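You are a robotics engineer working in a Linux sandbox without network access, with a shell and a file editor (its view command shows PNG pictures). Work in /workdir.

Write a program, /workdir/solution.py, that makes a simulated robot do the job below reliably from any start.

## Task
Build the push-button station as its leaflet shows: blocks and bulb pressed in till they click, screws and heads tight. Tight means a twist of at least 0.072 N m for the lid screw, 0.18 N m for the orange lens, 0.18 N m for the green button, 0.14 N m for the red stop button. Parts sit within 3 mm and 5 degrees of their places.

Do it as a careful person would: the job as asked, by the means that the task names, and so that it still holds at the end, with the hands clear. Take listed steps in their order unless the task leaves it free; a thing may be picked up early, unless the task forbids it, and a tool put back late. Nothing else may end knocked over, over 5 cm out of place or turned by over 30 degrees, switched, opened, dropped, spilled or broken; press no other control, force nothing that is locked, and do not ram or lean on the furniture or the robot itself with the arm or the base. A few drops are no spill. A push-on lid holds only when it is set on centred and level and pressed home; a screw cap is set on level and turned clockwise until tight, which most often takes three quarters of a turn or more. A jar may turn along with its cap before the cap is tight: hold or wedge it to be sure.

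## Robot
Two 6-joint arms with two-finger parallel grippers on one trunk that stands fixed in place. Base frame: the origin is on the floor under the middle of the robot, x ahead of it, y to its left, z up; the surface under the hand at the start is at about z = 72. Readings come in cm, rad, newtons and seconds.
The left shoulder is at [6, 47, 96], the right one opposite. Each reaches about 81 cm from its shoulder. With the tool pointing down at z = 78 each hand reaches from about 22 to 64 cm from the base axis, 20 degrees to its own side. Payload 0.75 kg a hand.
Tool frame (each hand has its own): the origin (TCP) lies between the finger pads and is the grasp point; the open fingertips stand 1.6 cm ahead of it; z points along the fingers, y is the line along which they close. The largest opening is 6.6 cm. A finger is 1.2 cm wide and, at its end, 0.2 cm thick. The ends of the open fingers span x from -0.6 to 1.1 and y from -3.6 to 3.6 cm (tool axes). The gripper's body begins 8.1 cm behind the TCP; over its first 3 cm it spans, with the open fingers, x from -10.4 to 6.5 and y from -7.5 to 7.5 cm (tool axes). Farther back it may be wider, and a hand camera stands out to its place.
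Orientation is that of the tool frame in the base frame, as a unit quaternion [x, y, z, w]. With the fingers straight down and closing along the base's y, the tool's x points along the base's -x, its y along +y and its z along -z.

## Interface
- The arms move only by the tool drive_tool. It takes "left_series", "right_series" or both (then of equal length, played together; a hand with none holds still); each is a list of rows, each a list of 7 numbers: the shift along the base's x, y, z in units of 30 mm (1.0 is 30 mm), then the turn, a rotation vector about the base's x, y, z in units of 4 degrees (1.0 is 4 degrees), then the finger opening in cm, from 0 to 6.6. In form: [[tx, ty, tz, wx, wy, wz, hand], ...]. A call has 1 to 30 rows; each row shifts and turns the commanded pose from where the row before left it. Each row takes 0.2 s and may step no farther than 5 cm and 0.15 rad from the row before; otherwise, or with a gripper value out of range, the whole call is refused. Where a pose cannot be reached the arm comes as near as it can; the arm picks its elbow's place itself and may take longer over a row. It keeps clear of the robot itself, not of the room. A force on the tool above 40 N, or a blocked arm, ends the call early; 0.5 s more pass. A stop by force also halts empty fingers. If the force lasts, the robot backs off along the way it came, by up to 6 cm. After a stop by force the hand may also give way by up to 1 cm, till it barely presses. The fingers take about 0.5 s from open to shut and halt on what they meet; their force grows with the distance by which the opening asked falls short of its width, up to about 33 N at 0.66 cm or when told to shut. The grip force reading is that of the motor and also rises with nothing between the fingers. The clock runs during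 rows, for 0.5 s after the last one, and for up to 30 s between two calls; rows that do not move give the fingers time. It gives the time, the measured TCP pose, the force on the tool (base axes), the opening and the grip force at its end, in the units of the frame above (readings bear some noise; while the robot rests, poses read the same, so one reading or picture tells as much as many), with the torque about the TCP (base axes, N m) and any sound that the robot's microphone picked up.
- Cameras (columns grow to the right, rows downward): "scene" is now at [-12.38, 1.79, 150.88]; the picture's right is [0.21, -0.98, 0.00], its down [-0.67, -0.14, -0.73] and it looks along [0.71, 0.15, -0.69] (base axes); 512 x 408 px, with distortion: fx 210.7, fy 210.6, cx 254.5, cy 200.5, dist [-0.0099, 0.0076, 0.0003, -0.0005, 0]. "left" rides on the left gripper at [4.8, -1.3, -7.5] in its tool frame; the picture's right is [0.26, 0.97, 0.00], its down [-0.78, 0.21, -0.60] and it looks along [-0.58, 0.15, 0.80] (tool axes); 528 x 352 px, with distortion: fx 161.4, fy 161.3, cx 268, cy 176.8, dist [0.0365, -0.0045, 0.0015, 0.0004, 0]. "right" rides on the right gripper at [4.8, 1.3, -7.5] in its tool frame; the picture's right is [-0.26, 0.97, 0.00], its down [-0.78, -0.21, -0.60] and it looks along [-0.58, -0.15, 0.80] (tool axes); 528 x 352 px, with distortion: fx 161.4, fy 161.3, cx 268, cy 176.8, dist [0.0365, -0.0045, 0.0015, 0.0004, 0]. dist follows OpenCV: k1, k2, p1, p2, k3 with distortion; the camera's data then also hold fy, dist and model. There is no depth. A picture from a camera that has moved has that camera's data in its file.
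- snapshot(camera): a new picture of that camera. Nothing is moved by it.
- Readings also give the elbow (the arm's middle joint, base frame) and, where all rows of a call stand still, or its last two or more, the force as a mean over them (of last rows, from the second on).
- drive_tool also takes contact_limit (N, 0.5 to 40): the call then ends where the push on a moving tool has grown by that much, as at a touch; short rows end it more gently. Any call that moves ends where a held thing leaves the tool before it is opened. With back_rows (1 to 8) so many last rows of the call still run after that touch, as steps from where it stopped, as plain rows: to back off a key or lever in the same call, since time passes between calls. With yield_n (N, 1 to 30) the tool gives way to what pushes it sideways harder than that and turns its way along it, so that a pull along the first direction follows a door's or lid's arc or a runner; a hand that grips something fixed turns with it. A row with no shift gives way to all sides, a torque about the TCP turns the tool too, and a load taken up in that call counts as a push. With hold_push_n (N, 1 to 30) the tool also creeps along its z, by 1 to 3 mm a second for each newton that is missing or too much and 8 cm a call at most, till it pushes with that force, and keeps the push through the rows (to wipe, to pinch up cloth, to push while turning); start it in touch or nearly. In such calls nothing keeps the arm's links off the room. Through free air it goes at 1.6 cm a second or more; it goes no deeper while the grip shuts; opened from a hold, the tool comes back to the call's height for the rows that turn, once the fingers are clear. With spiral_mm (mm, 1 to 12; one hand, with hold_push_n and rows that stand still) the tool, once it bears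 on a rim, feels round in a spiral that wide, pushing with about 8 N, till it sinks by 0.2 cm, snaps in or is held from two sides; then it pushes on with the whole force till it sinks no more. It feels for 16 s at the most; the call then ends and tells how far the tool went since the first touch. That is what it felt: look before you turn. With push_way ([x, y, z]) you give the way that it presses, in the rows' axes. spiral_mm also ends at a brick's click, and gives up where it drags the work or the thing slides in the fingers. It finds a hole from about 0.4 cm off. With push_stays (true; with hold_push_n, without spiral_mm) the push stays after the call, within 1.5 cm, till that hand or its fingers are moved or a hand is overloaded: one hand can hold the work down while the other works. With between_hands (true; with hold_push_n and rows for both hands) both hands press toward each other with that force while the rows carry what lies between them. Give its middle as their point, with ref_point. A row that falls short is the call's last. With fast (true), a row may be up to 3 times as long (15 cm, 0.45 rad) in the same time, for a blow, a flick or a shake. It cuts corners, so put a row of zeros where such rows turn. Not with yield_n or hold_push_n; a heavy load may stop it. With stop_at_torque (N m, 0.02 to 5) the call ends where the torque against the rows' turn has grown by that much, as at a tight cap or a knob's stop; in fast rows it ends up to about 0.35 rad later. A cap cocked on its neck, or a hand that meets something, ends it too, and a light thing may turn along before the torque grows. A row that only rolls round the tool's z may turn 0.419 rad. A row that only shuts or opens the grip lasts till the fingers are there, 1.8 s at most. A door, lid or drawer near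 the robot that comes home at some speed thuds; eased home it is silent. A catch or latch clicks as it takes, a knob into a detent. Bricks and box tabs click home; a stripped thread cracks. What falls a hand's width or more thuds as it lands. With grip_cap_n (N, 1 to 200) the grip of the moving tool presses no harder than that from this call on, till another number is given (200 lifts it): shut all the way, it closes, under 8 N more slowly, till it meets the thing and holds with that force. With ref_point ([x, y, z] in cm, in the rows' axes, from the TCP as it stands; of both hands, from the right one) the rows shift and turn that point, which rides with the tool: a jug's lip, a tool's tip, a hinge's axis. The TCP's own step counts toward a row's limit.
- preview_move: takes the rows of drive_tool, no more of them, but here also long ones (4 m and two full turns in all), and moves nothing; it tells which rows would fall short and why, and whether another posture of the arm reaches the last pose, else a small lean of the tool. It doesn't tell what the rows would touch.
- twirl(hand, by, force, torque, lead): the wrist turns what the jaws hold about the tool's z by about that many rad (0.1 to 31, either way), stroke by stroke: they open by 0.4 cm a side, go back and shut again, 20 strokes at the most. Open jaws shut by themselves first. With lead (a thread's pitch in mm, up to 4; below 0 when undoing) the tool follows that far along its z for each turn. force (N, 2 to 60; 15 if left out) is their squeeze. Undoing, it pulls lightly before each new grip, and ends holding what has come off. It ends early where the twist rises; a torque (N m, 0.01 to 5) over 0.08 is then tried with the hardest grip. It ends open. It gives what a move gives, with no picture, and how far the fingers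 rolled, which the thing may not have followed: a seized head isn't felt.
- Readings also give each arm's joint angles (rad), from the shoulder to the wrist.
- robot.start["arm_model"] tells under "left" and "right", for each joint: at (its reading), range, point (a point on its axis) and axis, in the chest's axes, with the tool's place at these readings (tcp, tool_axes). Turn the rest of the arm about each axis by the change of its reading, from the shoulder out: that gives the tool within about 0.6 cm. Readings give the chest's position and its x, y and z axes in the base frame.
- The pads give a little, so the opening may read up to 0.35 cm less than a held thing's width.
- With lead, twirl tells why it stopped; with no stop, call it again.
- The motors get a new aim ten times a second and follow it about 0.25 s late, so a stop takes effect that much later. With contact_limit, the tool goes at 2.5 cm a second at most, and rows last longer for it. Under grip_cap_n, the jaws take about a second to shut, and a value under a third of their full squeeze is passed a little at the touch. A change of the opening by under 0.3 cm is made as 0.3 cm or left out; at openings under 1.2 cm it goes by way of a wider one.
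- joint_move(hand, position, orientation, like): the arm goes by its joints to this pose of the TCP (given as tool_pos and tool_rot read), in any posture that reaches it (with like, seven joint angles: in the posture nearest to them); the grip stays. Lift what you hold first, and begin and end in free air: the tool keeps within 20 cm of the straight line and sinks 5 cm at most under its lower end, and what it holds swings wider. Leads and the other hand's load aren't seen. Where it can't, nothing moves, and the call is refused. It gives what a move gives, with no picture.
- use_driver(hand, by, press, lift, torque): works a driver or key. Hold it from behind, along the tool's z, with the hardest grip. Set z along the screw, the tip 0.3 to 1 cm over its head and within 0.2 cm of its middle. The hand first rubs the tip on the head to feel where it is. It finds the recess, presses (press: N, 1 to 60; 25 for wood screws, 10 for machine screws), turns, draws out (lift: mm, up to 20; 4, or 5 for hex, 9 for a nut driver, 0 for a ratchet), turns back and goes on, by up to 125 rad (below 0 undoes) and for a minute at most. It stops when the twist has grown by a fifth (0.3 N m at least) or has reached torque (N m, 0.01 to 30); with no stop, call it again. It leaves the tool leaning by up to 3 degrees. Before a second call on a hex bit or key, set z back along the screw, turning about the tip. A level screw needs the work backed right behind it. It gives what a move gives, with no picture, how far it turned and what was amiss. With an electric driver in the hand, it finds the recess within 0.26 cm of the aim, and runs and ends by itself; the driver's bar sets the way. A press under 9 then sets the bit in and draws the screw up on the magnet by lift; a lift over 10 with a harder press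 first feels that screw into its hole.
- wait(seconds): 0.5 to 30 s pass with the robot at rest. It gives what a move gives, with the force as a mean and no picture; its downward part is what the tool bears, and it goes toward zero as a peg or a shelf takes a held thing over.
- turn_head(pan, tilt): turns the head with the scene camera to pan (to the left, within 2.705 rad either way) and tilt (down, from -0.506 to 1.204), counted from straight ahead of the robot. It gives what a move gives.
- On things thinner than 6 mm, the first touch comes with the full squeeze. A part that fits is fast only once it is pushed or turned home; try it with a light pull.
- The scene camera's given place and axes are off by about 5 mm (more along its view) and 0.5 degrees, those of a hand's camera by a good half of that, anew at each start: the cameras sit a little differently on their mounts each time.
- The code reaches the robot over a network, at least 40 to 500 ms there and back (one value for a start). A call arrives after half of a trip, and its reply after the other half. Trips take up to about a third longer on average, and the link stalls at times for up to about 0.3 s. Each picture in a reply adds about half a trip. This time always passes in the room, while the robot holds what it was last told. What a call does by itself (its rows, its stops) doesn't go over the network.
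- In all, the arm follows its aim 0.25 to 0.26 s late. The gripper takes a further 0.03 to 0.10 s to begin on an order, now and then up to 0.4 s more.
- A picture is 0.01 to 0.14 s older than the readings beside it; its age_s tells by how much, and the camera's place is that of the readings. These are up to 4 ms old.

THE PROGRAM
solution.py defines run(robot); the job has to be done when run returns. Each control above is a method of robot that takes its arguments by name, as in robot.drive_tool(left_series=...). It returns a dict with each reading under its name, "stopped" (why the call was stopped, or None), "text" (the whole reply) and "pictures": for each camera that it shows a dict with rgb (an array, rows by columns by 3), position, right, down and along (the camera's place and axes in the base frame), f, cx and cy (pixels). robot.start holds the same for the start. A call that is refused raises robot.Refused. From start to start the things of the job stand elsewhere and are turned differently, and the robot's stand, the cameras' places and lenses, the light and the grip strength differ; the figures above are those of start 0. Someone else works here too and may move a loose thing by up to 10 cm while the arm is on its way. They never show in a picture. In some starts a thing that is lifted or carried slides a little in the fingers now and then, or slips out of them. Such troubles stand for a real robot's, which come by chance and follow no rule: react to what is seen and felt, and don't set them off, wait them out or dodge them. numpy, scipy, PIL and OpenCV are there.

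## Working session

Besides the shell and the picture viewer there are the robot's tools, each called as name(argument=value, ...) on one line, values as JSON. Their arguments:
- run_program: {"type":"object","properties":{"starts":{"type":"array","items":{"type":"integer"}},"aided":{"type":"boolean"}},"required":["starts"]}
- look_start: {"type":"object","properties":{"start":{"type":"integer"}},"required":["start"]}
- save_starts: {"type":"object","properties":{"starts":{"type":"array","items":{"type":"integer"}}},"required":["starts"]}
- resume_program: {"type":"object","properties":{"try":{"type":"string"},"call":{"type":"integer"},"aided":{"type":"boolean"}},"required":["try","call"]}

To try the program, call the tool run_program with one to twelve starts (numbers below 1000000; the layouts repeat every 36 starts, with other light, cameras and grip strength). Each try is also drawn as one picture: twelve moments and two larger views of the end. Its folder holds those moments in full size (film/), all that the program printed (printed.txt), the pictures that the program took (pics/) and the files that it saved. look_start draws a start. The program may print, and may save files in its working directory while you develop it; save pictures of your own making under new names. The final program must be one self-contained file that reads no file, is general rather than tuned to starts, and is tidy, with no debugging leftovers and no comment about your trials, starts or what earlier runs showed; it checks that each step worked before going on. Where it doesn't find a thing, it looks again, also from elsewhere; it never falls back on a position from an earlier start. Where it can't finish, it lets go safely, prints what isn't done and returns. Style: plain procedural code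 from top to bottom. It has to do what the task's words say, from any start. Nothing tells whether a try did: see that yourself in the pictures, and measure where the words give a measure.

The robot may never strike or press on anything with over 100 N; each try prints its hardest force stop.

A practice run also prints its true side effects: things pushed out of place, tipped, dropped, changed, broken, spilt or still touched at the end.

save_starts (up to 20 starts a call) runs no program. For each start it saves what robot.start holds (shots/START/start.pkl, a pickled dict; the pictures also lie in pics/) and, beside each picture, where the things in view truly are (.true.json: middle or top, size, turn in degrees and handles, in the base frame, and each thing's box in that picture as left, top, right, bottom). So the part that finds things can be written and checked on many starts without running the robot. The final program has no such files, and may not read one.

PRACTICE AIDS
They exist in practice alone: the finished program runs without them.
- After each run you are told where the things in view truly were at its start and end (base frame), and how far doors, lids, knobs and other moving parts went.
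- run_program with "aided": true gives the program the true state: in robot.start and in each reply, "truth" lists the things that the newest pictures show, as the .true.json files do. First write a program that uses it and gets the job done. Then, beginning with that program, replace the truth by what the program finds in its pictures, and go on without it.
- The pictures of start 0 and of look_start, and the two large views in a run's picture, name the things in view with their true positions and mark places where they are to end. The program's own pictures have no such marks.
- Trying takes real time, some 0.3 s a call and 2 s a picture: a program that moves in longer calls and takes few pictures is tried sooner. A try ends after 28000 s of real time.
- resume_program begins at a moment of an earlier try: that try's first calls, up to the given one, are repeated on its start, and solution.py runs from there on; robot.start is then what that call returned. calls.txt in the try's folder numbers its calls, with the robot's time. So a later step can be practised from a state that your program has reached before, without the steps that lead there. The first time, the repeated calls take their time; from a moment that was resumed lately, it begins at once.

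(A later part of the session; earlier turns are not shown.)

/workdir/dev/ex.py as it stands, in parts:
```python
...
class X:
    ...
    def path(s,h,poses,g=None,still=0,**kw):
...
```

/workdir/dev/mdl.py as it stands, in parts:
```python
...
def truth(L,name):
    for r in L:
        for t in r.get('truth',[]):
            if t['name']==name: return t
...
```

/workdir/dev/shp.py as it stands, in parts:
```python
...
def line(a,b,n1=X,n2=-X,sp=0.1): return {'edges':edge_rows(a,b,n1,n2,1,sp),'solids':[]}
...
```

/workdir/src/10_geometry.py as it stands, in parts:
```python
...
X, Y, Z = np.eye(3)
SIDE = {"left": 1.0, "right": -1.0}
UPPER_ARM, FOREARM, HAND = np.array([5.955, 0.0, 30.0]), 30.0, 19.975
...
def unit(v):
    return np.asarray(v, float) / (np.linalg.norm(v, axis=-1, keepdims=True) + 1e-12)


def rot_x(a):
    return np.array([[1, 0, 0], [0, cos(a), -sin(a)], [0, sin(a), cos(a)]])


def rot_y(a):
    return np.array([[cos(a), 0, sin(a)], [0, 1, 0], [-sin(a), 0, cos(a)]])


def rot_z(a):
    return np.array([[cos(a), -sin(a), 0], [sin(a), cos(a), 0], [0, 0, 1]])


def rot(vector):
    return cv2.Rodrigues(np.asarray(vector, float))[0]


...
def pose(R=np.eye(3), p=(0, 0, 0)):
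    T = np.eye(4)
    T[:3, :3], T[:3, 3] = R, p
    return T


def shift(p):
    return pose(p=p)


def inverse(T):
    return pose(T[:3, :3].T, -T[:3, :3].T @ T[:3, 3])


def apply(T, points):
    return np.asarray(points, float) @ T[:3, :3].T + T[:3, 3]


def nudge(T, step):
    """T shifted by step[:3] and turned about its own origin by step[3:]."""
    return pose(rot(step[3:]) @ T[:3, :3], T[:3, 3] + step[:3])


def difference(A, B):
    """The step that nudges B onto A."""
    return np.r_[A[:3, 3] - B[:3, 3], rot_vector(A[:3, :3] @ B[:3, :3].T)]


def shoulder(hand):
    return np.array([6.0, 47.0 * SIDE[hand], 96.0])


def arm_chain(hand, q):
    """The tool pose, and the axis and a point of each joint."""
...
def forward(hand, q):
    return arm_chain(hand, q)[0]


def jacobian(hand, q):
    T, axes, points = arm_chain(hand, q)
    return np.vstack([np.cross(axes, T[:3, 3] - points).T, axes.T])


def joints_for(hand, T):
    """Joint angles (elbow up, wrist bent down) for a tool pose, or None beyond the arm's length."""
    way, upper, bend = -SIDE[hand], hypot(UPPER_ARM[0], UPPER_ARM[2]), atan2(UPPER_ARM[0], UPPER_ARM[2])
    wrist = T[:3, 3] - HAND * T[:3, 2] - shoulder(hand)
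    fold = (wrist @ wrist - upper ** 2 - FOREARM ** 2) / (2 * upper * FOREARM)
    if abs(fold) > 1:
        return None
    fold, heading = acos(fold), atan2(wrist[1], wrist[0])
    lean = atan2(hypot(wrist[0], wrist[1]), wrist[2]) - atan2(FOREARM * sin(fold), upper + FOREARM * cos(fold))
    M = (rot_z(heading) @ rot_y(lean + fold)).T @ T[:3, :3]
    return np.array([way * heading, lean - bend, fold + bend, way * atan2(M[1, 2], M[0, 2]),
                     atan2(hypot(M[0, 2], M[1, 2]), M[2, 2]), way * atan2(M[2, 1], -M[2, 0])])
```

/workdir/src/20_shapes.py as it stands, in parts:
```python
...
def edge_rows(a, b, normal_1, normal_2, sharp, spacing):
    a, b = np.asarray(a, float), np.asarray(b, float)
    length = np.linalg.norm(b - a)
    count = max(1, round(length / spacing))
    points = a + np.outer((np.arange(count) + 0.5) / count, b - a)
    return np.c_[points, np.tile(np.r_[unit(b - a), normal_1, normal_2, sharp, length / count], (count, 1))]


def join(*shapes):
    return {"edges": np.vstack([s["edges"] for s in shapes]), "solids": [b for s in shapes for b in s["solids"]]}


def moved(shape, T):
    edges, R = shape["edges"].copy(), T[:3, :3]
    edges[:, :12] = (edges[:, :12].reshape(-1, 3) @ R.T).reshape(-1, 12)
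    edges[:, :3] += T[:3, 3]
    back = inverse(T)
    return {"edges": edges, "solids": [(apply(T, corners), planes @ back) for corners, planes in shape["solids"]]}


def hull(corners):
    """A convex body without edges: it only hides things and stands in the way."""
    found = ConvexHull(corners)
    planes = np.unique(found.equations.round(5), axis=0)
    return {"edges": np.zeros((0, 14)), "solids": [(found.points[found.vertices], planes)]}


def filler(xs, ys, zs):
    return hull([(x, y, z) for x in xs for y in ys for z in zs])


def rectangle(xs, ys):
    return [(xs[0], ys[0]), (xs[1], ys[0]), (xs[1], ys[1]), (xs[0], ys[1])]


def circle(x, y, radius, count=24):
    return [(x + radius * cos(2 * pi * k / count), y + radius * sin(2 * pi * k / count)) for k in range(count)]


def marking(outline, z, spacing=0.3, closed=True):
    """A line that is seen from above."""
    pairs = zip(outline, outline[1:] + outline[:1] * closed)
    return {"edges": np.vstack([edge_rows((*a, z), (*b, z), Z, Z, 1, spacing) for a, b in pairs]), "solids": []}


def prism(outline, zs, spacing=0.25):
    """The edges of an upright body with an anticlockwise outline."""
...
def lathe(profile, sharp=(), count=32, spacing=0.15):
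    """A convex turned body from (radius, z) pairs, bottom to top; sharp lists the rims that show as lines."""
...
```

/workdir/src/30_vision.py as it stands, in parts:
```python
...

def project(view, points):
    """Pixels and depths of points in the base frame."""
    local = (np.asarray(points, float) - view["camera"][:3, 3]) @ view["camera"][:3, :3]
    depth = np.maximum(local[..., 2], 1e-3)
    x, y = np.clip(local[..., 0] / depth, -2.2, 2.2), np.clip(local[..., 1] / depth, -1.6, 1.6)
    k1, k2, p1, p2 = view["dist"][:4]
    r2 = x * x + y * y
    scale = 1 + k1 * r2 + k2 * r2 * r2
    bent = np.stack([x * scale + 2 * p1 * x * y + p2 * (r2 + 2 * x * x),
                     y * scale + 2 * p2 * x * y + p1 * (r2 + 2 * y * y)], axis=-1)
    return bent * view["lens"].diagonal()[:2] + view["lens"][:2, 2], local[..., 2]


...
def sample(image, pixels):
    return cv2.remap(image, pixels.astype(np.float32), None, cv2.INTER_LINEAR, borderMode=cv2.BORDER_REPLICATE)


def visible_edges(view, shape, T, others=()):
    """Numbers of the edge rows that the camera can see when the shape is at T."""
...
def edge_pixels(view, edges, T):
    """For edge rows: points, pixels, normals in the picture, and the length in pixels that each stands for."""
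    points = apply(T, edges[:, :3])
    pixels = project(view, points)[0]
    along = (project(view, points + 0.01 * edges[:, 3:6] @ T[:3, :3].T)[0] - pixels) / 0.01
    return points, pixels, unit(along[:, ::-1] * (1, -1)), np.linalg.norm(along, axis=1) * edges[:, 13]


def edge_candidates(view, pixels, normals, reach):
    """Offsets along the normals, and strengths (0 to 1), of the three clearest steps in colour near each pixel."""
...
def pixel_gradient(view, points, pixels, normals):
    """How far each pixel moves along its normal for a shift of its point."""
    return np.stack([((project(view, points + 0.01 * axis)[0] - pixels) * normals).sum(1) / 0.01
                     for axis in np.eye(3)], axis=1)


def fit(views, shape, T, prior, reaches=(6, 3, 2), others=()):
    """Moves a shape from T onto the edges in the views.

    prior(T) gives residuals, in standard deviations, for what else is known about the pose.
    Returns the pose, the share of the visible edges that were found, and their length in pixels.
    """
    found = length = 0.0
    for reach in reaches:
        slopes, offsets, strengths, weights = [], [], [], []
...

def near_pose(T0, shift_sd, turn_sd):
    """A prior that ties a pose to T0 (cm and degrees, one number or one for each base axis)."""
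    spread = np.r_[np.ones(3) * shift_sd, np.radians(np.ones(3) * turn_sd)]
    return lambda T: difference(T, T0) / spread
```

```bash
cd /workdir && cp -r src src_old && python - <<'E'
s=open('src/10_geometry.py').read()
i=s.index('def joints_for')
s=s[:i]+'''def joints_for(hand, T):
    """Joint angles (elbow up, wrist bent down) for one or many tool poses; beyond reach the arm is straight."""
    way, upper, bend = -SIDE[hand], hypot(UPPER_ARM[0], UPPER_ARM[2]), atan2(UPPER_ARM[0], UPPER_ARM[2])
    x, y, z = np.moveaxis(T[..., :3, 3] - HAND * T[..., :3, 2] - shoulder(hand), -1, 0)
    fold = np.arccos(np.clip((x * x + y * y + z * z - upper ** 2 - FOREARM ** 2) / (2 * upper * FOREARM), -1, 1))
    heading = np.arctan2(y, x)
    lean = np.arctan2(np.hypot(x, y), z) - np.arctan2(FOREARM * np.sin(fold), upper + FOREARM * np.cos(fold))
    cos_h, sin_h, cos_p, sin_p = (f(a)[..., None] for a in (heading, lean + fold) for f in (np.cos, np.sin))
    outward = cos_h * T[..., 0, :3] + sin_h * T[..., 1, :3]
    under = cos_p * outward - sin_p * T[..., 2, :3]
    aside = cos_h * T[..., 1, :3] - sin_h * T[..., 0, :3]
    along = sin_p * outward + cos_p * T[..., 2, :3]
    return np.stack([way * heading, lean - bend, fold + bend, way * np.arctan2(aside[..., 2], under[..., 2]),
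                     np.arccos(along[..., 2].clip(-1, 1)), way * np.arctan2(along[..., 1], -along[..., 0])], axis=-1)
'''
s=s.replace('''def inverse(T):''','''def standing(x, y, z, yaw=0.0):
    return pose(rot_z(yaw), (x, y, z))


def yaw_of(T):
    return atan2(T[1, 0], T[0, 0])


def inverse(T):''').replace('''SIDE = {''','''DOWN = np.diag([-1.0, 1.0, -1.0])
SIDE = {''')
open('src/10_geometry.py','w').write(s)

s=open('src/30_vision.py').read()
i=s.index('def fit(')
s=s[:i]+'''def edge_evidence(view, shape, T, reach, others=()):
    """For each visible edge: how it moves in the picture as T is nudged, the steps in colour near it, its weight."""
    edges = shape["edges"][visible_edges(view, shape, T, others)]
    if not len(edges):
        return np.zeros((0, 6)), np.zeros((0, 3)), np.zeros((0, 3)), np.zeros(0)
    points, pixels, normals, spans = edge_pixels(view, edges, T)
    gradient = pixel_gradient(view, points, pixels, normals)
    slopes = np.c_[gradient, np.cross(points - T[:3, 3], gradient)]
    return (slopes, *edge_candidates(view, pixels, normals, reach), np.minimum(spans, 6))


def best_step(evidence, known, pull, reach):
    """The step that best explains the evidence and the prior residuals; the share of edges found; their length."""
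    slopes, offsets, strengths, weights = map(np.concatenate, zip(*evidence))
    step = np.zeros(slopes.shape[1])
    for width in np.geomspace(0.7 * reach, max(0.2 * reach, 0.5), 6):
        match = strengths * np.exp(-0.5 * ((offsets - (slopes @ step)[:, None]) / width) ** 2)
        share = match / (match.sum(1, keepdims=True) + 0.15) * (weights / (6 * width ** 2))[:, None]
        normal = (slopes.T * share.sum(1)) @ slopes + pull.T @ pull + 1e-3 * np.eye(len(step))
        step = np.linalg.solve(normal, slopes.T @ (share * offsets).sum(1) - pull.T @ known)
    match = strengths * np.exp(-0.5 * ((offsets - (slopes @ step)[:, None]) / 0.7) ** 2)
    return step, match.max(1) @ weights / (weights.sum() + 1e-9), weights.sum()


def fit(views, shape, T, prior, reaches=(6, 3, 2), others=()):
    """Moves a shape from T onto the edges in the views.

    prior(T) gives residuals, in standard deviations, for what else is known about the pose.
    Returns the pose, the share of the visible edges that were found, and their length in pixels.
    """
    for reach in reaches:
        known = prior(T)
        pull = np.stack([(prior(nudge(T, 1e-4 * axis)) - known) / 1e-4 for axis in np.eye(6)], axis=1)
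        evidence = [edge_evidence(view, shape, T, reach, others) for view in views]
        step, found, length = best_step(evidence, known, pull, reach)
        T = nudge(T, step)
    return T, found, length


'''+s[s.index('def near_pose'):]
s=s.replace('''def project(view''','''def light_of(rgb):
    """A picture in linear light, in which a blurred edge is symmetric."""
    return cv2.GaussianBlur(255 * (rgb.astype(np.float32) / 255) ** 2.2, (0, 0), 0.5)


def view_of(picture):
    lens = np.array([[picture["f"], 0, picture["cx"]], [0, picture.get("fy", picture["f"]), picture["cy"]], [0, 0, 1]])
    axes = Rotation.from_matrix(np.c_[picture["right"], picture["down"], picture["along"]]).as_matrix()
    rgb = np.asarray(picture["rgb"], np.uint8)
    return {"rgb": rgb, "tone": light_of(rgb), "lens": lens, "dist": np.array(picture.get("dist", [0] * 5), float),
            "camera": pose(axes, picture["position"]), "solids": []}


def project(view''',1)
open('src/30_vision.py','w').write(s)
E
cat > src/25_kit.py <<'E'
# ---------------------------------------------------------------- the kit and the gripper (cm)
# Each part has its origin in the middle of its foot, z up and x away from the robot, as it sits in the station.

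TABLE, BOARD_TOP = 72.0, 72.9
PITCH, SCREW_SPAN, SEAT_FLOOR, CASE_TOP, LID_TOP, COLLAR_TOP, TOWER_TOP = 4.6, 7.8, 1.1, 3.46, 2.88, 3.86, 3.28


def block_shape(*extras):
    outline = [(-1.89, 0), (1.89, 0), (1.89, 2.14), (0.89, 2.14), (0.89, TOWER_TOP), (-0.89, TOWER_TOP),
               (-0.89, 2.14), (-1.89, 2.14)]
    return join(moved(prism(outline, (-0.89, 0.89)), pose(rot_x(pi / 2))),
                filler((-1.89, 1.89), (-0.89, 0.89), (0, 2.14)), filler((-0.89, 0.89), (-0.89, 0.89), (2, TOWER_TOP)),
                *extras)


def case_shape():
    shapes = [box((-5.44, 5.44), (-11.44, 11.44), (0, 0.63), 0.5), filler((-1, 1), (8.8, 10.6), (0.8, 3)),
              prism(rectangle((-2.9, 2.9), (-8.8, 8.8)), (0.63, CASE_TOP), 0.5)]
    for side in (1, -1):
        shapes += [filler((2.3 * side, 2.9 * side), (-6.7, 6.7), (0, 3.85)),
                   filler((-2.9, 2.9), (6.7 * side, 8.8 * side), (0, CASE_TOP)),
                   filler((-2, 2), (6.4 * side, 6.7 * side), (3.2, 3.85)),
                   marking(circle(0, SCREW_SPAN * side, 0.28, 10), CASE_TOP)]
    for y in (-PITCH, 0, PITCH):
        shapes += [marking(rectangle((-a, a), (y - b, y + b)), 1.53, 0.4) for a, b in ((1.92, 0.95), (2.17, 1.19))]
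    return join(*shapes)


def lid_shape():
    collar = join(lathe([(1.09, LID_TOP), (1.09, COLLAR_TOP)], (0,), 24, 0.3), marking(circle(0, 0, 0.76), COLLAR_TOP))
    return join(box((-2.9, 2.9), (-8.8, 8.8), (0, LID_TOP), 0.5),
                *[moved(collar, shift(y * Y)) for y in (-PITCH, 0, PITCH)],
                *[marking(circle(0, y, 0.29, 10), LID_TOP) for y in (-SCREW_SPAN, SCREW_SPAN)])


def plate_shape():
    rim = circle(0, 0, 1.57, 40)
    return join(box((-2.9, -1.8), (-1.53, 1.53), (0, 0.85), 0.2), marking(rim[-15:] + rim[:16], 0.18, closed=False),
                marking(circle(0, 0, 1.14, 32), 0.18),
                *[marking([(-1.19, 1.05 * side), (-1.19, 1.53 * side), (-1.8, 1.53 * side)], 0.14, 0.2, False)
                  for side in (1, -1)])


def fingers(gap):
    return join(*[moved(FINGER, np.diag([1.0, side, 1, 1]) @ shift(gap / 2 * Y)) for side in (1, -1)])


BOARD = join(marking(rectangle((-16.4, 16.4), (-36.88, 36.88)), 0, 1.0), filler((-16.5, 16.5), (-37, 37), (-0.9, -0.01)),
             box((-0.48, 2.5), (-23, -15), (0, 2.38), 0.5))
CASE, LID, PLATE = case_shape(), lid_shape(), plate_shape()
SWITCH_BLOCK = block_shape(box((-0.29, 0.29), (-0.29, 0.29), (TOWER_TOP, 3.78)))
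LAMP_BLOCK = block_shape(marking(circle(0, 0, 0.49, 16), TOWER_TOP))
BULB = join(lathe([(0.42, 1.03), (0.59, 1.2), (0.59, 2.2), (0.3, 2.6)], (0,), 24), lathe([(0.42, 0), (0.42, 1.03)], (), 24))
SCREW = join(lathe([(0.43, 3.65), (0.43, 3.9), (0.36, 3.98)], (), 24), lathe([(0.23, 0), (0.23, 3.65)], (), 16))
LENS = join(lathe([(1.46, 1.18), (1.43, 2.04), (0.9, 2.55), (0.3, 2.7)], (0,)), lathe([(1.48, 0), (1.48, 1.18)]))
GREEN_BUTTON = join(lathe([(1.5, 1.12), (1.5, 1.45)], (0,)), lathe([(1.1, 1.45), (1.1, 1.84)], (1,)),
                    lathe([(1.5, 0), (1.5, 1.12)]))
STOP_BUTTON = join(lathe([(1.48, 1.53), (1.88, 1.74), (1.88, 2.46), (1.3, 2.8), (0.3, 2.88)], (0,)),
                   lathe([(1.48, 0), (1.48, 1.53)]))

FINGER_LINES = [((0.81, 0, 1.6), (-0.17, 0, 1.6)), ((-0.17, -0.01, 1.6), (-2.52, 0.646, -4.986)),
                ((0.825, 0.227, 1.587), (1.828, 2.365, -3.386)), ((0.214, 0.206, -0.224), (0.984, 0.622, -4.282)),
                ((-1.643, 0.729, -5.591), (1.649, 0.757, -5.576))]
FINGER = join({"edges": np.vstack([edge_rows(a, b, X, -X, 1, 0.12) for a, b in FINGER_LINES]), "solids": []},
              hull([(0.9, -0.06, 1.66), (-0.27, -0.06, 1.66), (0.9, 0.28, 1.66), (-0.27, 0.28, 1.66), (2.15, 0.5, -4),
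                    (1.95, 2.55, -3.7), (-2.75, 0.62, -5.4), (-2.5, 2.7, -5.4), (-1.9, 2.5, -3.6), (2, 0.65, -5.6)]),
              hull([(x, y, z) for x, z in ((1.9, -3.7), (2.8, -4.6), (2.85, -5.4), (2.2, -7.5), (-2.2, -7.5), (-2.6, -5.4))
                    for y in (0.55, 2.8)]))
RAIL = filler((-2, 1.5), (-8, 8), (-9, -6.7))
MOUNT = {"left": pose(rot_z(radians(75.16)) @ rot_x(radians(-36.62)), (4.93, -1.35, -7.43)),
         "right": pose(rot_z(radians(104.84)) @ rot_x(radians(-36.64)), (4.86, 1.16, -7.48))}
E
cat > src/40_arm.py <<'E'
# ---------------------------------------------------------------- the arms: readings, errors and fine motion
# An arm's "errors" are the shift (3) and tilt (2) of its base, its joint offsets (6) and its camera's offset (6).

ERROR_SPREAD = np.r_[0.5, 0.5, 0.4, np.radians([0.5, 0.5, 0.8, 0.7, 0.7, 3, 3, 3]), 0.3, 0.3, 0.5, np.radians([0.3] * 3)]
FRICTION = np.array([4.7, 13, 10, 2, 2, 5]) / 1000
SAG = np.array([0, 0.40, 0.52, 0.8, 1.0, 0]) / 1000
STIFFNESS = np.array([43, 250, 227, 78, 60, 10.4])


class Setback(Exception):
    """A step did not work and has to be begun again."""


def new_arm(hand):
    return {"hand": hand, "errors": np.zeros(17), "trim": np.zeros(6), "opening": 6.6, "aim": None, "synced": False}


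def base_of(hand, errors):
    return shift(shoulder(hand) + errors[:3]) @ pose(rot([*errors[3:5], 0])) @ shift(-shoulder(hand))


def tool_at(hand, errors, q):
    return base_of(hand, errors) @ forward(hand, q + errors[5:11])


def camera_at(hand, errors, q):
    return tool_at(hand, errors, q) @ nudge(MOUNT[hand], errors[11:17])


def tool_pose(arm, q=None):
    """Where the tool truly is at the joint readings q, or now."""
    return tool_at(arm["hand"], arm["errors"], arm["q"] if q is None else q)


def readings_for(arm, T):
    """The joint readings at which the tool truly is at T."""
    return joints_for(arm["hand"], inverse(base_of(arm["hand"], arm["errors"])) @ T) - arm["errors"][5:11]


def blend(hand, angles, T):
    """Joint angles from two noisy readings of them: the angles themselves and a tool pose."""
    trust = 1 / np.r_[[0.012] * 3, [0.0008] * 3]
    rows = np.vstack([jacobian(hand, angles) * trust[:, None], np.eye(6) / 0.0005])
    return angles + np.linalg.lstsq(rows, np.r_[difference(T, forward(hand, angles)) * trust, np.zeros(6)], rcond=None)[0]


def take_readings(cell, reply):
    for hand, arm in cell["arms"].items():
        T = pose(Rotation.from_quat(reply[hand + "_tool_rot"]).as_matrix(), reply[hand + "_tool_pos"])
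        arm["q"] = blend(hand, np.array(reply[hand + "_joint angles"])[[0, 1, 3, 4, 5, 6]], T)
        arm["gap"] = reply[hand + "_finger_gap"]
        arm["force"] = np.array(reply.get(hand + "_mean force", reply[hand + "_wrist_force"]), float)
        arm["moment"] = np.array(reply[hand + "_moment"], float)
    cell["clicks"] += reply["text"].lower().count("click")


def rows_between(hand, start, end):
    """Rows that follow the straight line between two sets of joint angles."""
    roll_only = np.abs(end - start)[:5].max() < 1e-9
    count = 1
    while True:
        poses = [forward(hand, start + (end - start) * k / count) for k in range(count + 1)]
        steps = np.array([difference(b, a) for a, b in zip(poses, poses[1:])])
        excess = max(np.linalg.norm(steps[:, :3], axis=1).max() / 4.0,
                     np.linalg.norm(steps[:, 3:], axis=1).max() / (0.4 if roll_only else 0.145))
        if excess <= 1:
            return np.c_[steps[:, :3] / 3, np.degrees(steps[:, 3:]) / 4].tolist()
        count = max(count + 1, int(count * excess))


def drive(cell, arm, aims, opening=None, **limits):
    """Sends the motors through the joint aims. Returns why the arm stopped early, or None."""
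    hand, rows = arm["hand"], []
    if opening is not None:
        arm["opening"] = float(np.clip(opening, 0, 6.6))
    for aim in aims:
        rows += [row + [arm["opening"]] for row in rows_between(hand, arm["aim"], aim)]
        arm["aim"] = aim
    for first in range(0, len(rows), 30):
        reply = cell["robot"].drive_tool(**{hand + "_series": rows[first:first + 30]}, **limits)
        take_readings(cell, reply)
        stop = reply["stopped"] or ("out of reach" if "out of reach" in reply["text"] else None)
        if stop:
            arm["aim"], arm["synced"] = arm["q"].copy(), False
            return stop
    return None


def sag(hand, q):
    """What has to be added to joint aims to bear the arm's own weight."""
    T, axes, points = arm_chain(hand, q)
    return SAG * (axes * np.cross(apply(T, (0.6, 0, -10.5)) - points, Z)).sum(1)


def synchronise(cell, arm):
    """In free air: gives the motors an aim that is known exactly, at the place where the arm is."""
    aim = arm["q"] + sag(arm["hand"], arm["q"])
    T = forward(arm["hand"], aim)
    try:
        reply = cell["robot"].joint_move(hand=arm["hand"], position=T[:3, 3].tolist(), like=np.insert(aim, 2, 0).tolist(),
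                                         orientation=Rotation.from_matrix(T[:3, :3]).as_quat().tolist())
    except cell["robot"].Refused:
        arm["aim"] = arm["q"].copy() if arm["aim"] is None else arm["aim"]
        return
    take_readings(cell, reply)
    arm["aim"], arm["synced"], arm["trim"] = aim, not reply["stopped"], np.zeros(6)


def aims_along(arm, path):
    """Joint aims that take the arm through the joint readings of a path, against its weight and friction."""
    return [q + sag(arm["hand"], q) + arm["trim"] + FRICTION * np.clip((q - before) / 0.0012, -1, 1)
            for before, q in zip([arm["q"]] + list(path), path)]


def follow(cell, arm, path, opening=None, rest=0):
    aims = aims_along(arm, path)
    stop = drive(cell, arm, aims + aims[-1:] * rest, opening)
    if stop:
        raise Setback(f"the {arm['hand']} arm stopped: {stop}")


def glide(cell, arm, T, stride=1.5, opening=None, rest=0):
    """Takes the tool to T along a straight line."""
    start = tool_pose(arm)
    step = difference(T, start)
    count = int(np.linalg.norm(step[:3]) / stride + np.linalg.norm(step[3:]) / 0.14) + 1
    follow(cell, arm, [readings_for(arm, nudge(start, step * (k + 1) / count)) for k in range(count)], opening, rest)


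def settle(cell, arm, T, within=0.05, point=(0, 0, 1.5)):
    """In free air, after a move to T: corrects the aims until a point of the tool is where it should be."""
    goal = readings_for(arm, T)
    for _ in range(7):
        miss = apply(tool_pose(arm), point) - apply(T, point)
        askew = np.linalg.norm(difference(T, tool_pose(arm))[3:])
        if hypot(*miss[:2]) < within and abs(miss[2]) < 0.08 + within and askew < 0.008 + within / 10:
            return
        arm["trim"] = np.clip(arm["trim"] + 0.6 * (goal - arm["q"]), -0.05, 0.05)
        follow(cell, arm, [goal])


def photograph(cell, arm):
    hand = arm["hand"]
    view = view_of(cell["robot"].snapshot(camera=hand)["pictures"][hand])
    view.update(hand=hand, gap=arm["gap"], q=blend(hand, arm["q"], view["camera"] @ inverse(MOUNT[hand])))
    return place_view(view, arm["errors"])


def place_view(view, errors):
    """Puts a hand's picture, and the fingers in it, where they truly were."""
    view["tool"] = tool_at(view["hand"], errors, view["q"])
    view["camera"] = camera_at(view["hand"], errors, view["q"])
    view["solids"] = moved(join(fingers(view["gap"]), RAIL), view["tool"])["solids"]
    return view
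E
cat > src/50_survey.py <<'E'
# ---------------------------------------------------------------- survey and calibration

def pointing(hand, place, tilt, swing=0.0, roll=0.0):
    """A tool pose whose fingers lean by tilt, away from the shoulder and then swung aside (degrees)."""
    x, y = (np.asarray(place) - shoulder(hand))[:2]
    swing = radians(swing) * SIDE[hand]
    return pose(rot_z(atan2(y, x) + swing) @ rot_y(-radians(tilt)) @ DOWN @ rot_z(swing + radians(roll) * SIDE[hand]), place)


def within_reach(arm, T):
    """T, drawn toward the shoulder as far as the arm needs it."""
    inward = unit((shoulder(arm["hand"]) - T[:3, 3]) * (1, 1, 0))
    for _ in range(60):
        if readings_for(arm, T)[2] < 0.6:
            T = shift(inward) @ T
    return T


def park(cell, arm):
    travel(cell, arm, pointing(arm["hand"], (38, 46 * SIDE[arm["hand"]], 100), 10))


def find_station(cell):
    """Rough places of the board and the case, from the head's camera."""
    for tilt in (0.9, 1.05, 0.75):
        take_readings(cell, cell["robot"].turn_head(pan=0.0, tilt=tilt))
        view = view_of(cell["robot"].snapshot(camera="scene")["pictures"]["scene"])
        xs, ys = np.meshgrid(np.arange(15, 85, 0.5), np.arange(-45, 45, 0.5), indexing="ij")
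        ground = sample(view["rgb"].astype(np.float32), project(view, np.stack([xs, ys, 0 * xs + 74.5], -1))[0]) + 8
        warmth = np.log(ground[..., 0] / ground[..., 2]).clip(0.15, 0.5)
        guesses = []
        for yaw in np.radians(np.arange(-30, 31, 10)):
            grid = np.abs(np.stack(np.meshgrid(*[np.arange(-16, 16.1, 0.5)] * 2, indexing="ij"), -1) @ rot_z(yaw)[:2, :2])
            inside, around = (grid < (5.5, 11.5)).all(-1), (grid < (8, 14.5)).all(-1)
            around &= ~inside
            score = cv2.filter2D(warmth, -1, (around / around.sum() - inside / inside.sum()).astype(np.float32))
            guesses.append((score.max(), standing(xs.flat[score.argmax()], ys.flat[score.argmax()], BOARD_TOP, yaw)))
        case = max(guesses, key=lambda guess: guess[0])[1]
        case, case_found, _ = fit([view], CASE, case, lying_near(case, 1, 5), (4, 3, 2))
        board = case @ shift(-4 * X)
        board, board_found, _ = fit([view], BOARD, board, lying_near(board, 2, 5), (8, 4, 2))
        if case_found > 0.3 and board_found > 0.3:
            cell["poses"].update({"board": board, "case": case})
            return
    raise Setback("the case was not found")


def lying_near(T, shift_sd, turn_sd):
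    return near_pose(T, (shift_sd, shift_sd, 0.01), (0.05, 0.05, turn_sd))


def survey_poses(cell, hand):
    """Poses from which a hand sees its side of the bench."""
    side, board = SIDE[hand], cell["poses"]["board"]
    stops = [(-4, 36, 92, 25, 0, 0), (15, 37, 91, 40, 0, 0), (20, 18, 90, 40, 0, 20), (19, 2, 89, 45, 15, -20),
             (1, 18, 92, 30, 0, 0), (-9, 19, 90, 20, 0, 30), (-6, 1, 92, 30, 0, 0)]
    return [pointing(hand, (*apply(board, (x, y * side, 0))[:2], z), *angles) for x, y, z, *angles in stops]


def calibration_poses(cell, hand):
    """Poses from which a hand sees the case, with its wrist bent and rolled in many ways."""
    side, case = SIDE[hand], cell["poses"]["case"]
    stops = [(-5, 0, 85, 35, -60, -60), (-7, 8, 84, 0, 0, -150), (-2, 5, 84, 35, 70, -70), (1, 0, 83, 40, 0, 0),
             (-3, 3, 85, 20, 0, 80), (-10, 12, 86, -20, 0, 150)]
    return [pointing(hand, (*apply(case, (x, y * side, 0))[:2], z), *angles) for x, y, z, *angles in stops]


def look_from(cell, arm, poses):
    views = []
    for T in poses:
        travel(cell, arm, within_reach(arm, T), 6.6)
        views.append(photograph(cell, arm))
    return views


def camera_offset(hand, views):
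    """How the camera sits on its mount, from the outline of the open fingers in the mean of several pictures."""
    view = {**views[0], "tone": np.mean([v["tone"] for v in views], axis=0), "camera": MOUNT[hand], "solids": []}
    outline = moved({**fingers(view["gap"]), "solids": []}, inverse(MOUNT[hand]))
    starts = [shift((x, y, z)) @ MOUNT[hand] for x in (-0.3, 0.3) for y in (-0.3, 0.3) for z in (-0.7, 0, 0.7)]
    fits = [fit([view], outline, T, near_pose(MOUNT[hand], 0.5, 0.2), (24, 12, 5, 2)) for T in starts]
    T = max(fits, key=lambda result: result[1])[0]
    return difference(MOUNT[hand] @ inverse(T) @ MOUNT[hand], MOUNT[hand])


def locate_camera(view, scene):
    """The pose of a camera that may be some degrees off, from the edges of the scene; and the share found."""
    camera = view["camera"]
    seen = moved(scene, inverse(camera))
    turns = [(0, 0, 0), (1, 1, 1), (1, -1, -1), (-1, 1, -1), (-1, -1, 1)]
    fits = [fit([view], seen, camera @ pose(rot(0.04 * np.array(turn))), near_pose(camera, 1, 5), (14, 8, 4, 2))
            for turn in turns]
    T, found, _ = max(fits, key=lambda result: result[1])
    return camera @ inverse(T) @ camera, found


def camera_slopes(view, errors):
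    """How the camera of a view is nudged by each of its arm's errors."""
    here = camera_at(view["hand"], errors, view["q"])
    return np.stack([difference(camera_at(view["hand"], errors + 1e-5 * axis, view["q"]), here) / 1e-5
                     for axis in np.eye(17)], axis=1)


def calibrate(cell, arm, views):
    """Finds an arm's errors from its pictures of the board and the case. Returns the share of edges found."""
    hand, poses = arm["hand"], cell["poses"]
    expected, spread = np.r_[np.zeros(11), camera_offset(hand, views)], np.r_[ERROR_SPREAD[:11], [1e-4] * 6]
    scene = join(moved(BOARD, poses["board"]), moved(CASE, poses["case"]))
    located = [(view, *locate_camera(place_view(view, expected), scene)) for view in views]
    trust = 1 / np.r_[[0.15] * 3, [0.006] * 3]
    slopes = np.array([camera_slopes(view, expected) * trust[:, None] for view in views])
    misses = np.array([difference(camera, view["camera"]) * trust for view, camera, _ in located])
    weights = quality = np.array([found ** 4 for _, _, found in located]) / 0.6 ** 4
    for _ in range(8):
        normal = np.einsum("n,nij,nik->jk", weights, slopes, slopes) + np.diag(spread ** -2.0)
        change = np.linalg.solve(normal, np.einsum("n,nij,ni->j", weights, slopes, misses))
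        weights = quality / (1 + ((misses - slopes @ change) ** 2).mean(1))
    arm["errors"] = expected + change
    return expected


def adjust_together(cell, views, expected):
    """Refines both arms' errors and the places of board and case on all edges. Returns the share found."""
    spread = np.r_[ERROR_SPREAD[:11], ERROR_SPREAD[:11], [0.7, 0.7, 0.01] * 2]
    columns = {"left": slice(0, 11), "right": slice(11, 22), "board": slice(22, 25), "case": slice(25, 28)}
    arms, poses = cell["arms"], cell["poses"]
    for reach in (5, 3, 2, 2):
        evidence = []
        for view in views:
            errors = arms[view["hand"]]["errors"]
            by_errors = camera_slopes(place_view(view, errors), errors)[:, :11]
            for name, shape in (("board", BOARD), ("case", CASE)):
                slopes, *rest = edge_evidence(view, shape, poses[name], reach)
                lever = np.cross(poses[name][:3, 3] - view["camera"][:3, 3], slopes[:, :3])
                wide = np.zeros((len(slopes), len(spread)))
                wide[:, columns[view["hand"]]] = -np.c_[slopes[:, :3], slopes[:, 3:] + lever] @ by_errors
                wide[:, columns[name]] = slopes[:, [0, 1, 5]]
                evidence.append((wide, *rest))
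        known = np.r_[arms["left"]["errors"][:11], arms["right"]["errors"][:11], np.zeros(6)] / spread
        step, found, _ = best_step(evidence, 3 * known, np.diag(3 / spread), reach)
        for hand, arm in arms.items():
            arm["errors"][:11] += step[columns[hand]]
        for name in ("board", "case"):
            poses[name] = nudge(poses[name], np.insert(step[columns[name]], 2, [0, 0, 0]))
    for view in views:
        place_view(view, arms[view["hand"]]["errors"])
    return found
E
cat > dev/tmp_travel.py <<'E'
def travel(cell,arm,T,opening=None):
    if not arm['synced']: synchronise(cell,arm)
    q0,q1=arm['q'],readings_for(arm,T); n=int(abs(q1-q0).max()/.3)+1; path=[]
    z=min(tool_pose(arm)[2,3],T[2,3])
    for k in range(1,n+1):
        q=q0+(q1-q0)*k/n; q[1]-=max(0,z-tool_pose(arm,q)[2,3])/50; path.append(q)
    follow(cell,arm,path,opening,1)
E
cat > dev/devrun.py <<'E'
"dev harness: logs calls, keeps views"
from base import *
class Spy:
    def __init__(s,robot): s._r=robot; s.Refused=robot.Refused; s.start=robot.start; s.truth={}; s.f=open('trace.txt','w'); s.n=0; s.clock=0; s.note(robot.start)
    def note(s,r):
        for t in r.get('truth',[]): s.truth[t['name']+(str(round(t['centre'][1])) if t['name']=='lid screw' else '')]=t
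        s.clock=r.get('clock',s.clock)
    def __getattr__(s,name):
        def call(**kw):
            r=getattr(s._r,name)(**kw); s.n+=1; s.note(r)
            notes=[l for l in r['text'].split('\n') if l and not l.startswith(('clock','left_','right_','chest','head pan','left joints','right joints','taken','truth'))]
            if notes or r.get('stopped'): s.log('NOTE',name,r.get('stopped'),notes)
            return r
        return call
    def log(s,*a): print(f'[{s.n} {s.clock:.0f}s]',*a,file=s.f,flush=True)
def slim(v): return {k:x for k,x in v.items() if k not in('tone','tints','open')}
E
cat > solution.py <<'E'
import sys; sys.path.insert(0,'/workdir/dev')
import base; exec(open('/workdir/dev/tmp_travel.py').read(),base.__dict__)
from devrun import *
def run(robot):
    robot=Spy(robot); t0=time.process_time()
    cell={"robot":robot,"arms":{h:new_arm(h) for h in SIDE},"poses":{},"clicks":0}
    take_readings(cell,robot.start)
    for arm in cell['arms'].values(): park(cell,arm)
    find_station(cell); robot.log(cell['poses']['case'][:3,3],cell['poses']['board'][:3,3]); views=[]
    for h,arm in cell['arms'].items():
        V=look_from(cell,arm,survey_poses(cell,h)+calibration_poses(cell,h)); park(cell,arm); calibrate(cell,arm,V); views+=V; robot.log(h,arm['errors'])
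    f=adjust_together(cell,views,None)
    robot.log('found',f,cell['poses']['case'][:3,3],cell['poses']['board'][:3,3],time.process_time()-t0)
    for h,arm in cell['arms'].items(): robot.log(h,arm['errors'])
    pickle.dump(dict(views=[slim(v) for v in views],poses=cell['poses'],arms=cell['arms'],truth=robot.truth),open('survey.pkl','wb'))
    arm=cell['arms']['left']; rng=np.random.default_rng(0)
    for k in range(8):
        T=within_reach(arm,pointing('left',(rng.uniform(35,55),rng.uniform(0,20),83),rng.uniform(0,45),rng.uniform(-40,40),rng.uniform(-90,90)))
        base.travel(cell,arm,shift(3*Z)@T); glide(cell,arm,T); m0=difference(tool_pose(arm),T)[:3]; n=robot.n; settle(cell,arm,T); m1=difference(tool_pose(arm),T)[:3]; n=robot.n-n
        glide(cell,arm,shift(-1.5*Z)@T,.4); robot.log('settle',m0,n,m1,difference(tool_pose(arm),shift(-1.5*Z)@T)[:3],(arm['trim']*1000).round())
E
cd dev && python -c "
from base import *
q=np.array([.8,.3,1.2,.4,1.1,-2.]); print(joints_for('left',forward('left',q)),joints_for('right',np.array([forward('right',q)]*2)))
cell={'poses':{'board':standing(46,0,72.9),'case':standing(50,0,72.9)}}
for h in ['left']:
  for T in survey_poses(cell,h)+calibration_poses(cell,h): print(readings_for(new_arm(h),within_reach(new_arm(h),T)),within_reach(new_arm(h),T)[:3,3]-T[:3,3])
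"
```

```text
[ 0.8  0.3  1.2  0.4  1.1 -2. ] [[ 0.8  0.3  1.2  0.4  1.1 -2. ]
 [ 0.8  0.3  1.2  0.4  1.1 -2. ]]
[ 0.297 -0.066  2.208  0.     0.563 -0.   ] [0. 0. 0.]
[ 0.18   0.398  1.699 -0.     0.347  0.   ] [0. 0. 0.]
[ 0.45   0.76   1.093 -0.     0.591 -0.349] [0. 0. 0.]
[ 0.714  1.035  0.639 -0.341  0.739  0.577] [-1.59   1.213  0.   ]
[ 0.616  0.269  1.789 -0.     0.56   0.   ] [0. 0. 0.]
[ 0.735  0.127  2.015 -0.     0.65  -0.524] [0. 0. 0.]
[ 0.934  0.48   1.451  0.     0.687 -0.   ] [0. 0. 0.]
[0.701 0.913 0.936 0.634 1.146 0.644] [0. 0. 0.]
[ 0.812  0.775  1.112 -0.     1.256  2.618] [0. 0. 0.]
[ 0.977  0.94   0.918 -0.641  1.247  1.613] [0. 0. 0.]
[ 0.807  0.807  1.256 -0.     0.381 -0.   ] [0. 0. 0.]
[ 0.821  0.76   1.146 -0.     0.886 -1.396] [0. 0. 0.]
[ 0.8    0.845  0.951  0.     1.695 -2.618] [0. 0. 0.]
```

run_program(starts=[5,2,24,28,14,0], aided=true)

```text
start 5: the program ran to its end; ended at 184 s after 133 calls; force stops 0; side effects: none; picture: runs/010_start5/film.png
truly, at the start (base frame, cm): station lid middle [38.8, -5.0, 74.8], turned -90.0 degrees; white legend plate middle [57.1, 36.5, 72.4], turned -85.0 degrees; black legend plate middle [34.8, 8.4, 73.3], turned 160.0 degrees; red legend plate middle [44.4, 32.3, 73.2], turned 88.0 degrees; white lamp block middle [40.2, -20.4, 73.8], turned 157.0 degrees; green switch block middle [64.4, 14.2, 73.4], turned -9.0 degrees; red switch block middle [62.5, 28.3, 73.8], turned 17.0 degrees; pilot bulb middle [51.1, 8.7, 73.5], turned -103.0 degrees; lid screw middle [47.3, -21.8, 74.9], turned -90.0 degrees; lid screw middle [47.3, -26.2, 74.9], turned -90.0 degrees; orange lens middle [43.9, -49.8, 73.4], turned 180.0 degrees; green button middle [34.9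, -19.7, 73.8], turned -53.0 degrees; red stop button middle [33.2, -40.0, 74.3], turned -165.0 degrees; red screwdriver middle [55.3, -29.5, 74.4], turned 90.0 degrees; button kit board middle [46.3, -5.0, 73.6], turned -90.0 degrees; station case middle [50.3, -5.0, 74.8], turned -90.0 degrees
truly, at the end (base frame, cm): station lid middle [38.8, -5.0, 74.8], turned -90.0 degrees; black legend plate middle [34.8, 8.4, 73.3], turned 160.0 degrees; red legend plate middle [44.4, 32.3, 73.2], turned 88.0 degrees; white lamp block middle [40.2, -20.4, 73.8], turned 157.0 degrees; green switch block middle [64.4, 14.2, 73.4], turned -9.0 degrees; red switch block middle [62.5, 28.3, 73.8], turned 17.0 degrees; lid screw middle [47.3, -21.8, 74.9], turned -90.0 degrees; lid screw middle [47.3, -26.2, 74.9], turned -90.0 degrees; orange lens middle [43.9, -49.8, 73.4], turned 180.0 degrees; green button middle [34.9, -19.7, 73.8], turned -53.0 degrees; red stop button middle [33.2, -40.0, 74.3], turned -165.0 degrees; button kit board middle [46.3, -5.0, 73.6], turned -90.0 degrees; station case middle [50.3, -5.0, 74.8], turned -90.0 degrees; red screwdriver middle [55.3, -29.5, 74.4], turned 90.0 degrees

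start 2: the program ran to its end; ended at 172 s after 122 calls; force stops 0; side effects: none; picture: runs/010_start2/film.png
truly, at the start (base frame, cm): station lid middle [33.8, 5.0, 74.8], turned -90.0 degrees; white legend plate middle [47.4, 46.8, 72.4], turned -68.0 degrees; black legend plate middle [26.3, 13.9, 73.3], turned 34.0 degrees; red legend plate middle [54.6, 42.7, 73.3], turned -164.0 degrees; white lamp block middle [37.3, 43.7, 73.4], turned 76.0 degrees; green switch block middle [55.4, 19.2, 73.8], turned 148.0 degrees; red switch block middle [56.2, 0.9, 73.8], turned -17.0 degrees; pilot bulb middle [31.7, 31.2, 73.5], turned -47.0 degrees; lid screw middle [42.3, -11.8, 74.9], turned -90.0 degrees; lid screw middle [42.3, -16.2, 74.9], turned -90.0 degrees; orange lens middle [27.2, -21.3, 74.2], turned -169.0 degrees; green button middle [37.0, -36.8, 72.9], turned -167.0 degrees; red stop button middle [28.5, -12.3, 74.3], turned 45.0 degrees; red screwdriver middle [50.3, -19.5, 74.4], turned 90.0 degrees; button kit board middle [41.3, 5.0, 73.6], turned -90.0 degrees; station case middle [45.3, 5.0, 74.8], turned -90.0 degrees
truly, at the end (base frame, cm): station lid middle [33.8, 5.0, 74.8], turned -90.0 degrees; white legend plate middle [47.4, 46.8, 72.4], turned -68.0 degrees; black legend plate middle [26.3, 13.9, 73.3], turned 34.0 degrees; white lamp block middle [37.3, 43.7, 73.4], turned 76.0 degrees; green switch block middle [55.4, 19.2, 73.8], turned 148.0 degrees; red switch block middle [56.2, 0.9, 73.8], turned -17.0 degrees; pilot bulb middle [31.7, 31.2, 73.5], turned -47.0 degrees; lid screw middle [42.3, -11.8, 74.9], turned -90.0 degrees; lid screw middle [42.3, -16.2, 74.9], turned -90.0 degrees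; orange lens middle [27.2, -21.3, 74.2], turned -169.0 degrees; green button middle [37.0, -36.8, 72.9], turned -167.0 degrees; red stop button middle [28.5, -12.3, 74.3], turned 45.0 degrees; station case middle [45.3, 5.0, 74.8], turned -90.0 degrees; button kit board middle [41.3, 5.0, 73.6], turned -90.0 degrees; red screwdriver middle [50.3, -19.5, 74.4], turned 90.0 degrees; button station leaflet middle [74.9, 16.5, 85.3], turned -102.0 degrees

start 24: the program ran to its end; ended at 199 s after 132 calls; force stops 0; side effects: none; picture: runs/010_start24/film.png
truly, at the start (base frame, cm): station lid middle [33.8, -5.0, 74.8], turned -90.0 degrees; white legend plate middle [54.9, 31.5, 73.7], turned -137.0 degrees; black legend plate middle [31.3, 12.6, 73.3], turned 151.0 degrees; red legend plate middle [42.1, 33.5, 73.0], turned 178.0 degrees; white lamp block middle [43.3, 12.5, 74.5], turned -90.0 degrees; green switch block middle [59.0, 22.4, 73.4], turned 0.0 degrees; red switch block middle [59.5, 4.8, 73.4], turned 0.0 degrees; pilot bulb middle [28.7, 5.6, 73.5], turned -28.0 degrees; lid screw middle [42.3, -21.8, 74.9], turned -90.0 degrees; lid screw middle [42.3, -26.2, 74.9], turned -90.0 degrees; orange lens middle [32.9, -47.0, 73.3], turned 82.0 degrees; green button middle [28.0, -36.5, 73.8], turned -95.0 degrees; red stop button middle [27.2, 1.0, 74.3], turned -11.0 degrees; station case middle [45.3, -5.0, 74.8], turned -90.0 degrees; button kit board middle [41.3, -5.0, 73.6], turned -90.0 degrees; red screwdriver middle [50.3, -29.5, 74.4], turned 90.0 degrees
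truly, at the end (base frame, cm): station lid middle [33.8, -5.0, 74.8], turned -90.0 degrees; black legend plate middle [31.3, 12.6, 73.3], turned 151.0 degrees; red legend plate middle [42.1, 33.5, 73.0], turned 178.0 degrees; white lamp block middle [43.3, 12.5, 74.5], turned -90.0 degrees; green switch block middle [59.0, 22.4, 73.4], turned 0.0 degrees; red switch block middle [59.5, 4.8, 73.4], turned 0.0 degrees; pilot bulb middle [28.7, 5.6, 73.5], turned -28.0 degrees; lid screw middle [42.3, -21.8, 74.9], turned -90.0 degrees; lid screw middle [42.3, -26.2, 74.9], turned -90.0 degrees; orange lens middle [32.9, -47.0, 73.3], turned 82.0 degrees; green button middle [28.0, -36.5, 73.8], turned -95.0 degrees; red stop button middle [27.2, 1.0, 74.3], turned -11.0 degrees; station case middle [45.3, -5.0, 74.8], turned -90.0 degrees; button kit board middle [41.3, -5.0, 73.6], turned -90.0 degrees; red screwdriver middle [50.3, -29.5, 74.4], turned 90.0 degrees; button station leaflet middle [75.6, -11.6, 85.3], turned -90.0 degrees

start 28: the program ran to its end; ended at 191 s after 119 calls; force stops 0; side effects: none; picture: runs/010_start28/film.png
truly, at the start (base frame, cm): station lid middle [38.4, 6.4, 74.8], turned 98.0 degrees; white legend plate middle [59.8, 27.2, 73.3], turned -81.0 degrees; black legend plate middle [47.6, 24.0, 73.3], turned -90.0 degrees; red legend plate middle [56.6, 40.1, 72.4], turned 32.0 degrees; white lamp block middle [34.7, 25.3, 73.8], turned -33.0 degrees; green switch block middle [60.7, 1.1, 73.8], turned 87.0 degrees; red switch block middle [61.2, 16.6, 73.8], turned -53.0 degrees; pilot bulb middle [35.6, 19.1, 73.5], turned 24.0 degrees; lid screw middle [47.3, -16.8, 74.9], turned -90.0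 degrees; lid screw middle [47.3, -21.2, 74.9], turned -90.0 degrees; orange lens middle [30.0, 0.4, 74.2], turned 73.0 degrees; green button middle [41.1, -11.2, 73.8], turned -7.0 degrees; red stop button middle [31.1, -10.8, 74.3], turned -115.0 degrees; button kit board middle [46.3, 0.0, 73.6], turned -90.0 degrees; station case middle [50.3, 0.0, 74.8], turned -90.0 degrees; red screwdriver middle [55.3, -24.5, 74.4], turned 90.0 degrees
truly, at the end (base frame, cm): station lid middle [38.4, 6.4, 74.8], turned 98.0 degrees; white legend plate middle [59.8, 27.2, 73.3], turned -81.0 degrees; black legend plate middle [47.6, 24.0, 73.3], turned -90.0 degrees; white lamp block middle [34.7, 25.3, 73.8], turned -33.0 degrees; green switch block middle [60.7, 1.1, 73.8], turned 87.0 degrees; red switch block middle [61.2, 16.6, 73.8], turned -53.0 degrees; pilot bulb middle [35.6, 19.1, 73.5], turned 24.0 degrees; lid screw middle [47.3, -16.8, 74.9], turned -90.0 degrees; lid screw middle [47.3, -21.2, 74.9], turned -90.0 degrees; orange lens middle [30.0, 0.4, 74.2], turned 73.0 degrees; green button middle [41.1, -11.2, 73.8], turned -7.0 degrees; red stop button middle [31.1, -10.8, 74.3], turned -115.0 degrees; button kit board middle [46.3, 0.0, 73.6], turned -90.0 degrees; station case middle [50.3, 0.0, 74.8], turned -90.0 degrees; red screwdriver middle [55.3, -24.5, 74.4], turned 90.0 degrees; button station leaflet middle [79.9, 12.2, 85.3], turned -78.0 degrees

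start 14: the program ran to its end; ended at 179 s after 119 calls; force stops 0; side effects: none; picture: runs/010_start14/film.png
truly, at the start (base frame, cm): station lid middle [36.2, -2.9, 74.8], turned -72.0 degrees; white legend plate middle [59.6, 34.5, 72.9], turned -57.0 degrees; black legend plate middle [47.6, 19.0, 73.3], turned -90.0 degrees; red legend plate middle [47.6, 25.5, 73.3], turned -90.0 degrees; white lamp block middle [31.6, 13.6, 73.8], turned 178.0 degrees; green switch block middle [63.7, 26.4, 73.6], turned 9.0 degrees; red switch block middle [61.9, 8.4, 73.8], turned 26.0 degrees; lid screw middle [47.3, -21.8, 74.9], turned -90.0 degrees; lid screw middle [47.3, -26.2, 74.9], turned -90.0 degrees; orange lens middle [35.2, -36.8, 74.2], turned 38.0 degrees; green button middle [46.9, -41.4, 73.8], turned 85.0 degrees; red stop button middle [32.8, -23.5, 74.3], turned -94.0 degrees; red screwdriver middle [55.3, -29.5, 74.4], turned 90.0 degrees; button kit board middle [46.3, -5.0, 73.6], turned -90.0 degrees; station case middle [50.3, -5.0, 74.8], turned -90.0 degrees
truly, at the end (base frame, cm): station lid middle [36.2, -2.9, 74.8], turned -72.0 degrees; white legend plate middle [59.6, 34.5, 72.9], turned -57.0 degrees; black legend plate middle [47.6, 19.0, 73.3], turned -90.0 degrees; red legend plate middle [47.6, 25.5, 73.3], turned -90.0 degrees; white lamp block middle [31.6, 13.6, 73.8], turned 178.0 degrees; green switch block middle [63.7, 26.4, 73.6], turned 9.0 degrees; red switch block middle [61.9, 8.4, 73.8], turned 26.0 degrees; pilot bulb middle [44.7, 31.4, 73.5], turned 1.0 degrees; lid screw middle [47.3, -21.8, 74.9], turned -90.0 degrees; lid screw middle [47.3, -26.2, 74.9], turned -90.0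 degrees; orange lens middle [35.2, -36.8, 74.2], turned 38.0 degrees; green button middle [46.9, -41.4, 73.8], turned 85.0 degrees; red stop button middle [32.8, -23.5, 74.3], turned -94.0 degrees; button kit board middle [46.3, -5.0, 73.6], turned -90.0 degrees; station case middle [50.3, -5.0, 74.8], turned -90.0 degrees; red screwdriver middle [55.3, -29.5, 74.4], turned 90.0 degrees

start 0: the program ran to its end; ended at 186 s after 134 calls; force stops 0; side effects: none; picture: runs/010_start0/film.png
truly, at the start (base frame, cm): station lid middle [38.8, 0.0, 74.8], turned -90.0 degrees; white legend plate middle [56.5, 42.4, 72.4], turned -24.0 degrees; black legend plate middle [36.6, 15.8, 73.3], turned 177.0 degrees; red legend plate middle [47.6, 30.5, 73.3], turned -90.0 degrees; white lamp block middle [35.3, 26.2, 73.8], turned 158.0 degrees; green switch block middle [61.7, 2.7, 73.8], turned -10.0 degrees; red switch block middle [65.0, 23.9, 72.9], turned 177.0 degrees; pilot bulb middle [39.7, 10.9, 73.5], turned -71.0 degrees; lid screw middle [47.3, -16.8, 74.9], turned -90.0 degrees; lid screw middle [47.3, -21.2, 74.9], turned -90.0 degrees; orange lens middle [32.5, -30.6, 74.2], turned 160.0 degrees; green button middle [30.2, -12.9, 73.8], turned -150.0 degrees; red stop button middle [32.1, -21.5, 74.3], turned -164.0 degrees; button kit board middle [46.3, 0.0, 73.6], turned -90.0 degrees; station case middle [50.3, 0.0, 74.8], turned -90.0 degrees
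truly, at the end (base frame, cm): station lid middle [38.8, 0.0, 74.8], turned -90.0 degrees; black legend plate middle [36.6, 15.8, 73.3], turned 177.0 degrees; red legend plate middle [47.6, 30.5, 73.3], turned -90.0 degrees; white lamp block middle [35.3, 26.2, 73.8], turned 158.0 degrees; green switch block middle [61.7, 2.7, 73.8], turned -10.0 degrees; red switch block middle [65.0, 23.9, 72.9], turned 177.0 degrees; pilot bulb middle [39.7, 10.9, 73.5], turned -71.0 degrees; lid screw middle [47.3, -16.8, 74.9], turned -90.0 degrees; lid screw middle [47.3, -21.2, 74.9], turned -90.0 degrees; orange lens middle [32.5, -30.6, 74.2], turned 160.0 degrees; green button middle [30.2, -12.9, 73.8], turned -150.0 degrees; red stop button middle [32.1, -21.5, 74.3], turned -164.0 degrees; button kit board middle [46.3, 0.0, 73.6], turned -90.0 degrees; station case middle [50.3, 0.0, 74.8], turned -90.0 degrees; red screwdriver middle [55.3, -24.5, 74.4], turned 90.0 degrees; button station leaflet middle [81.0, 2.1, 85.3], turned -85.0 degrees
```

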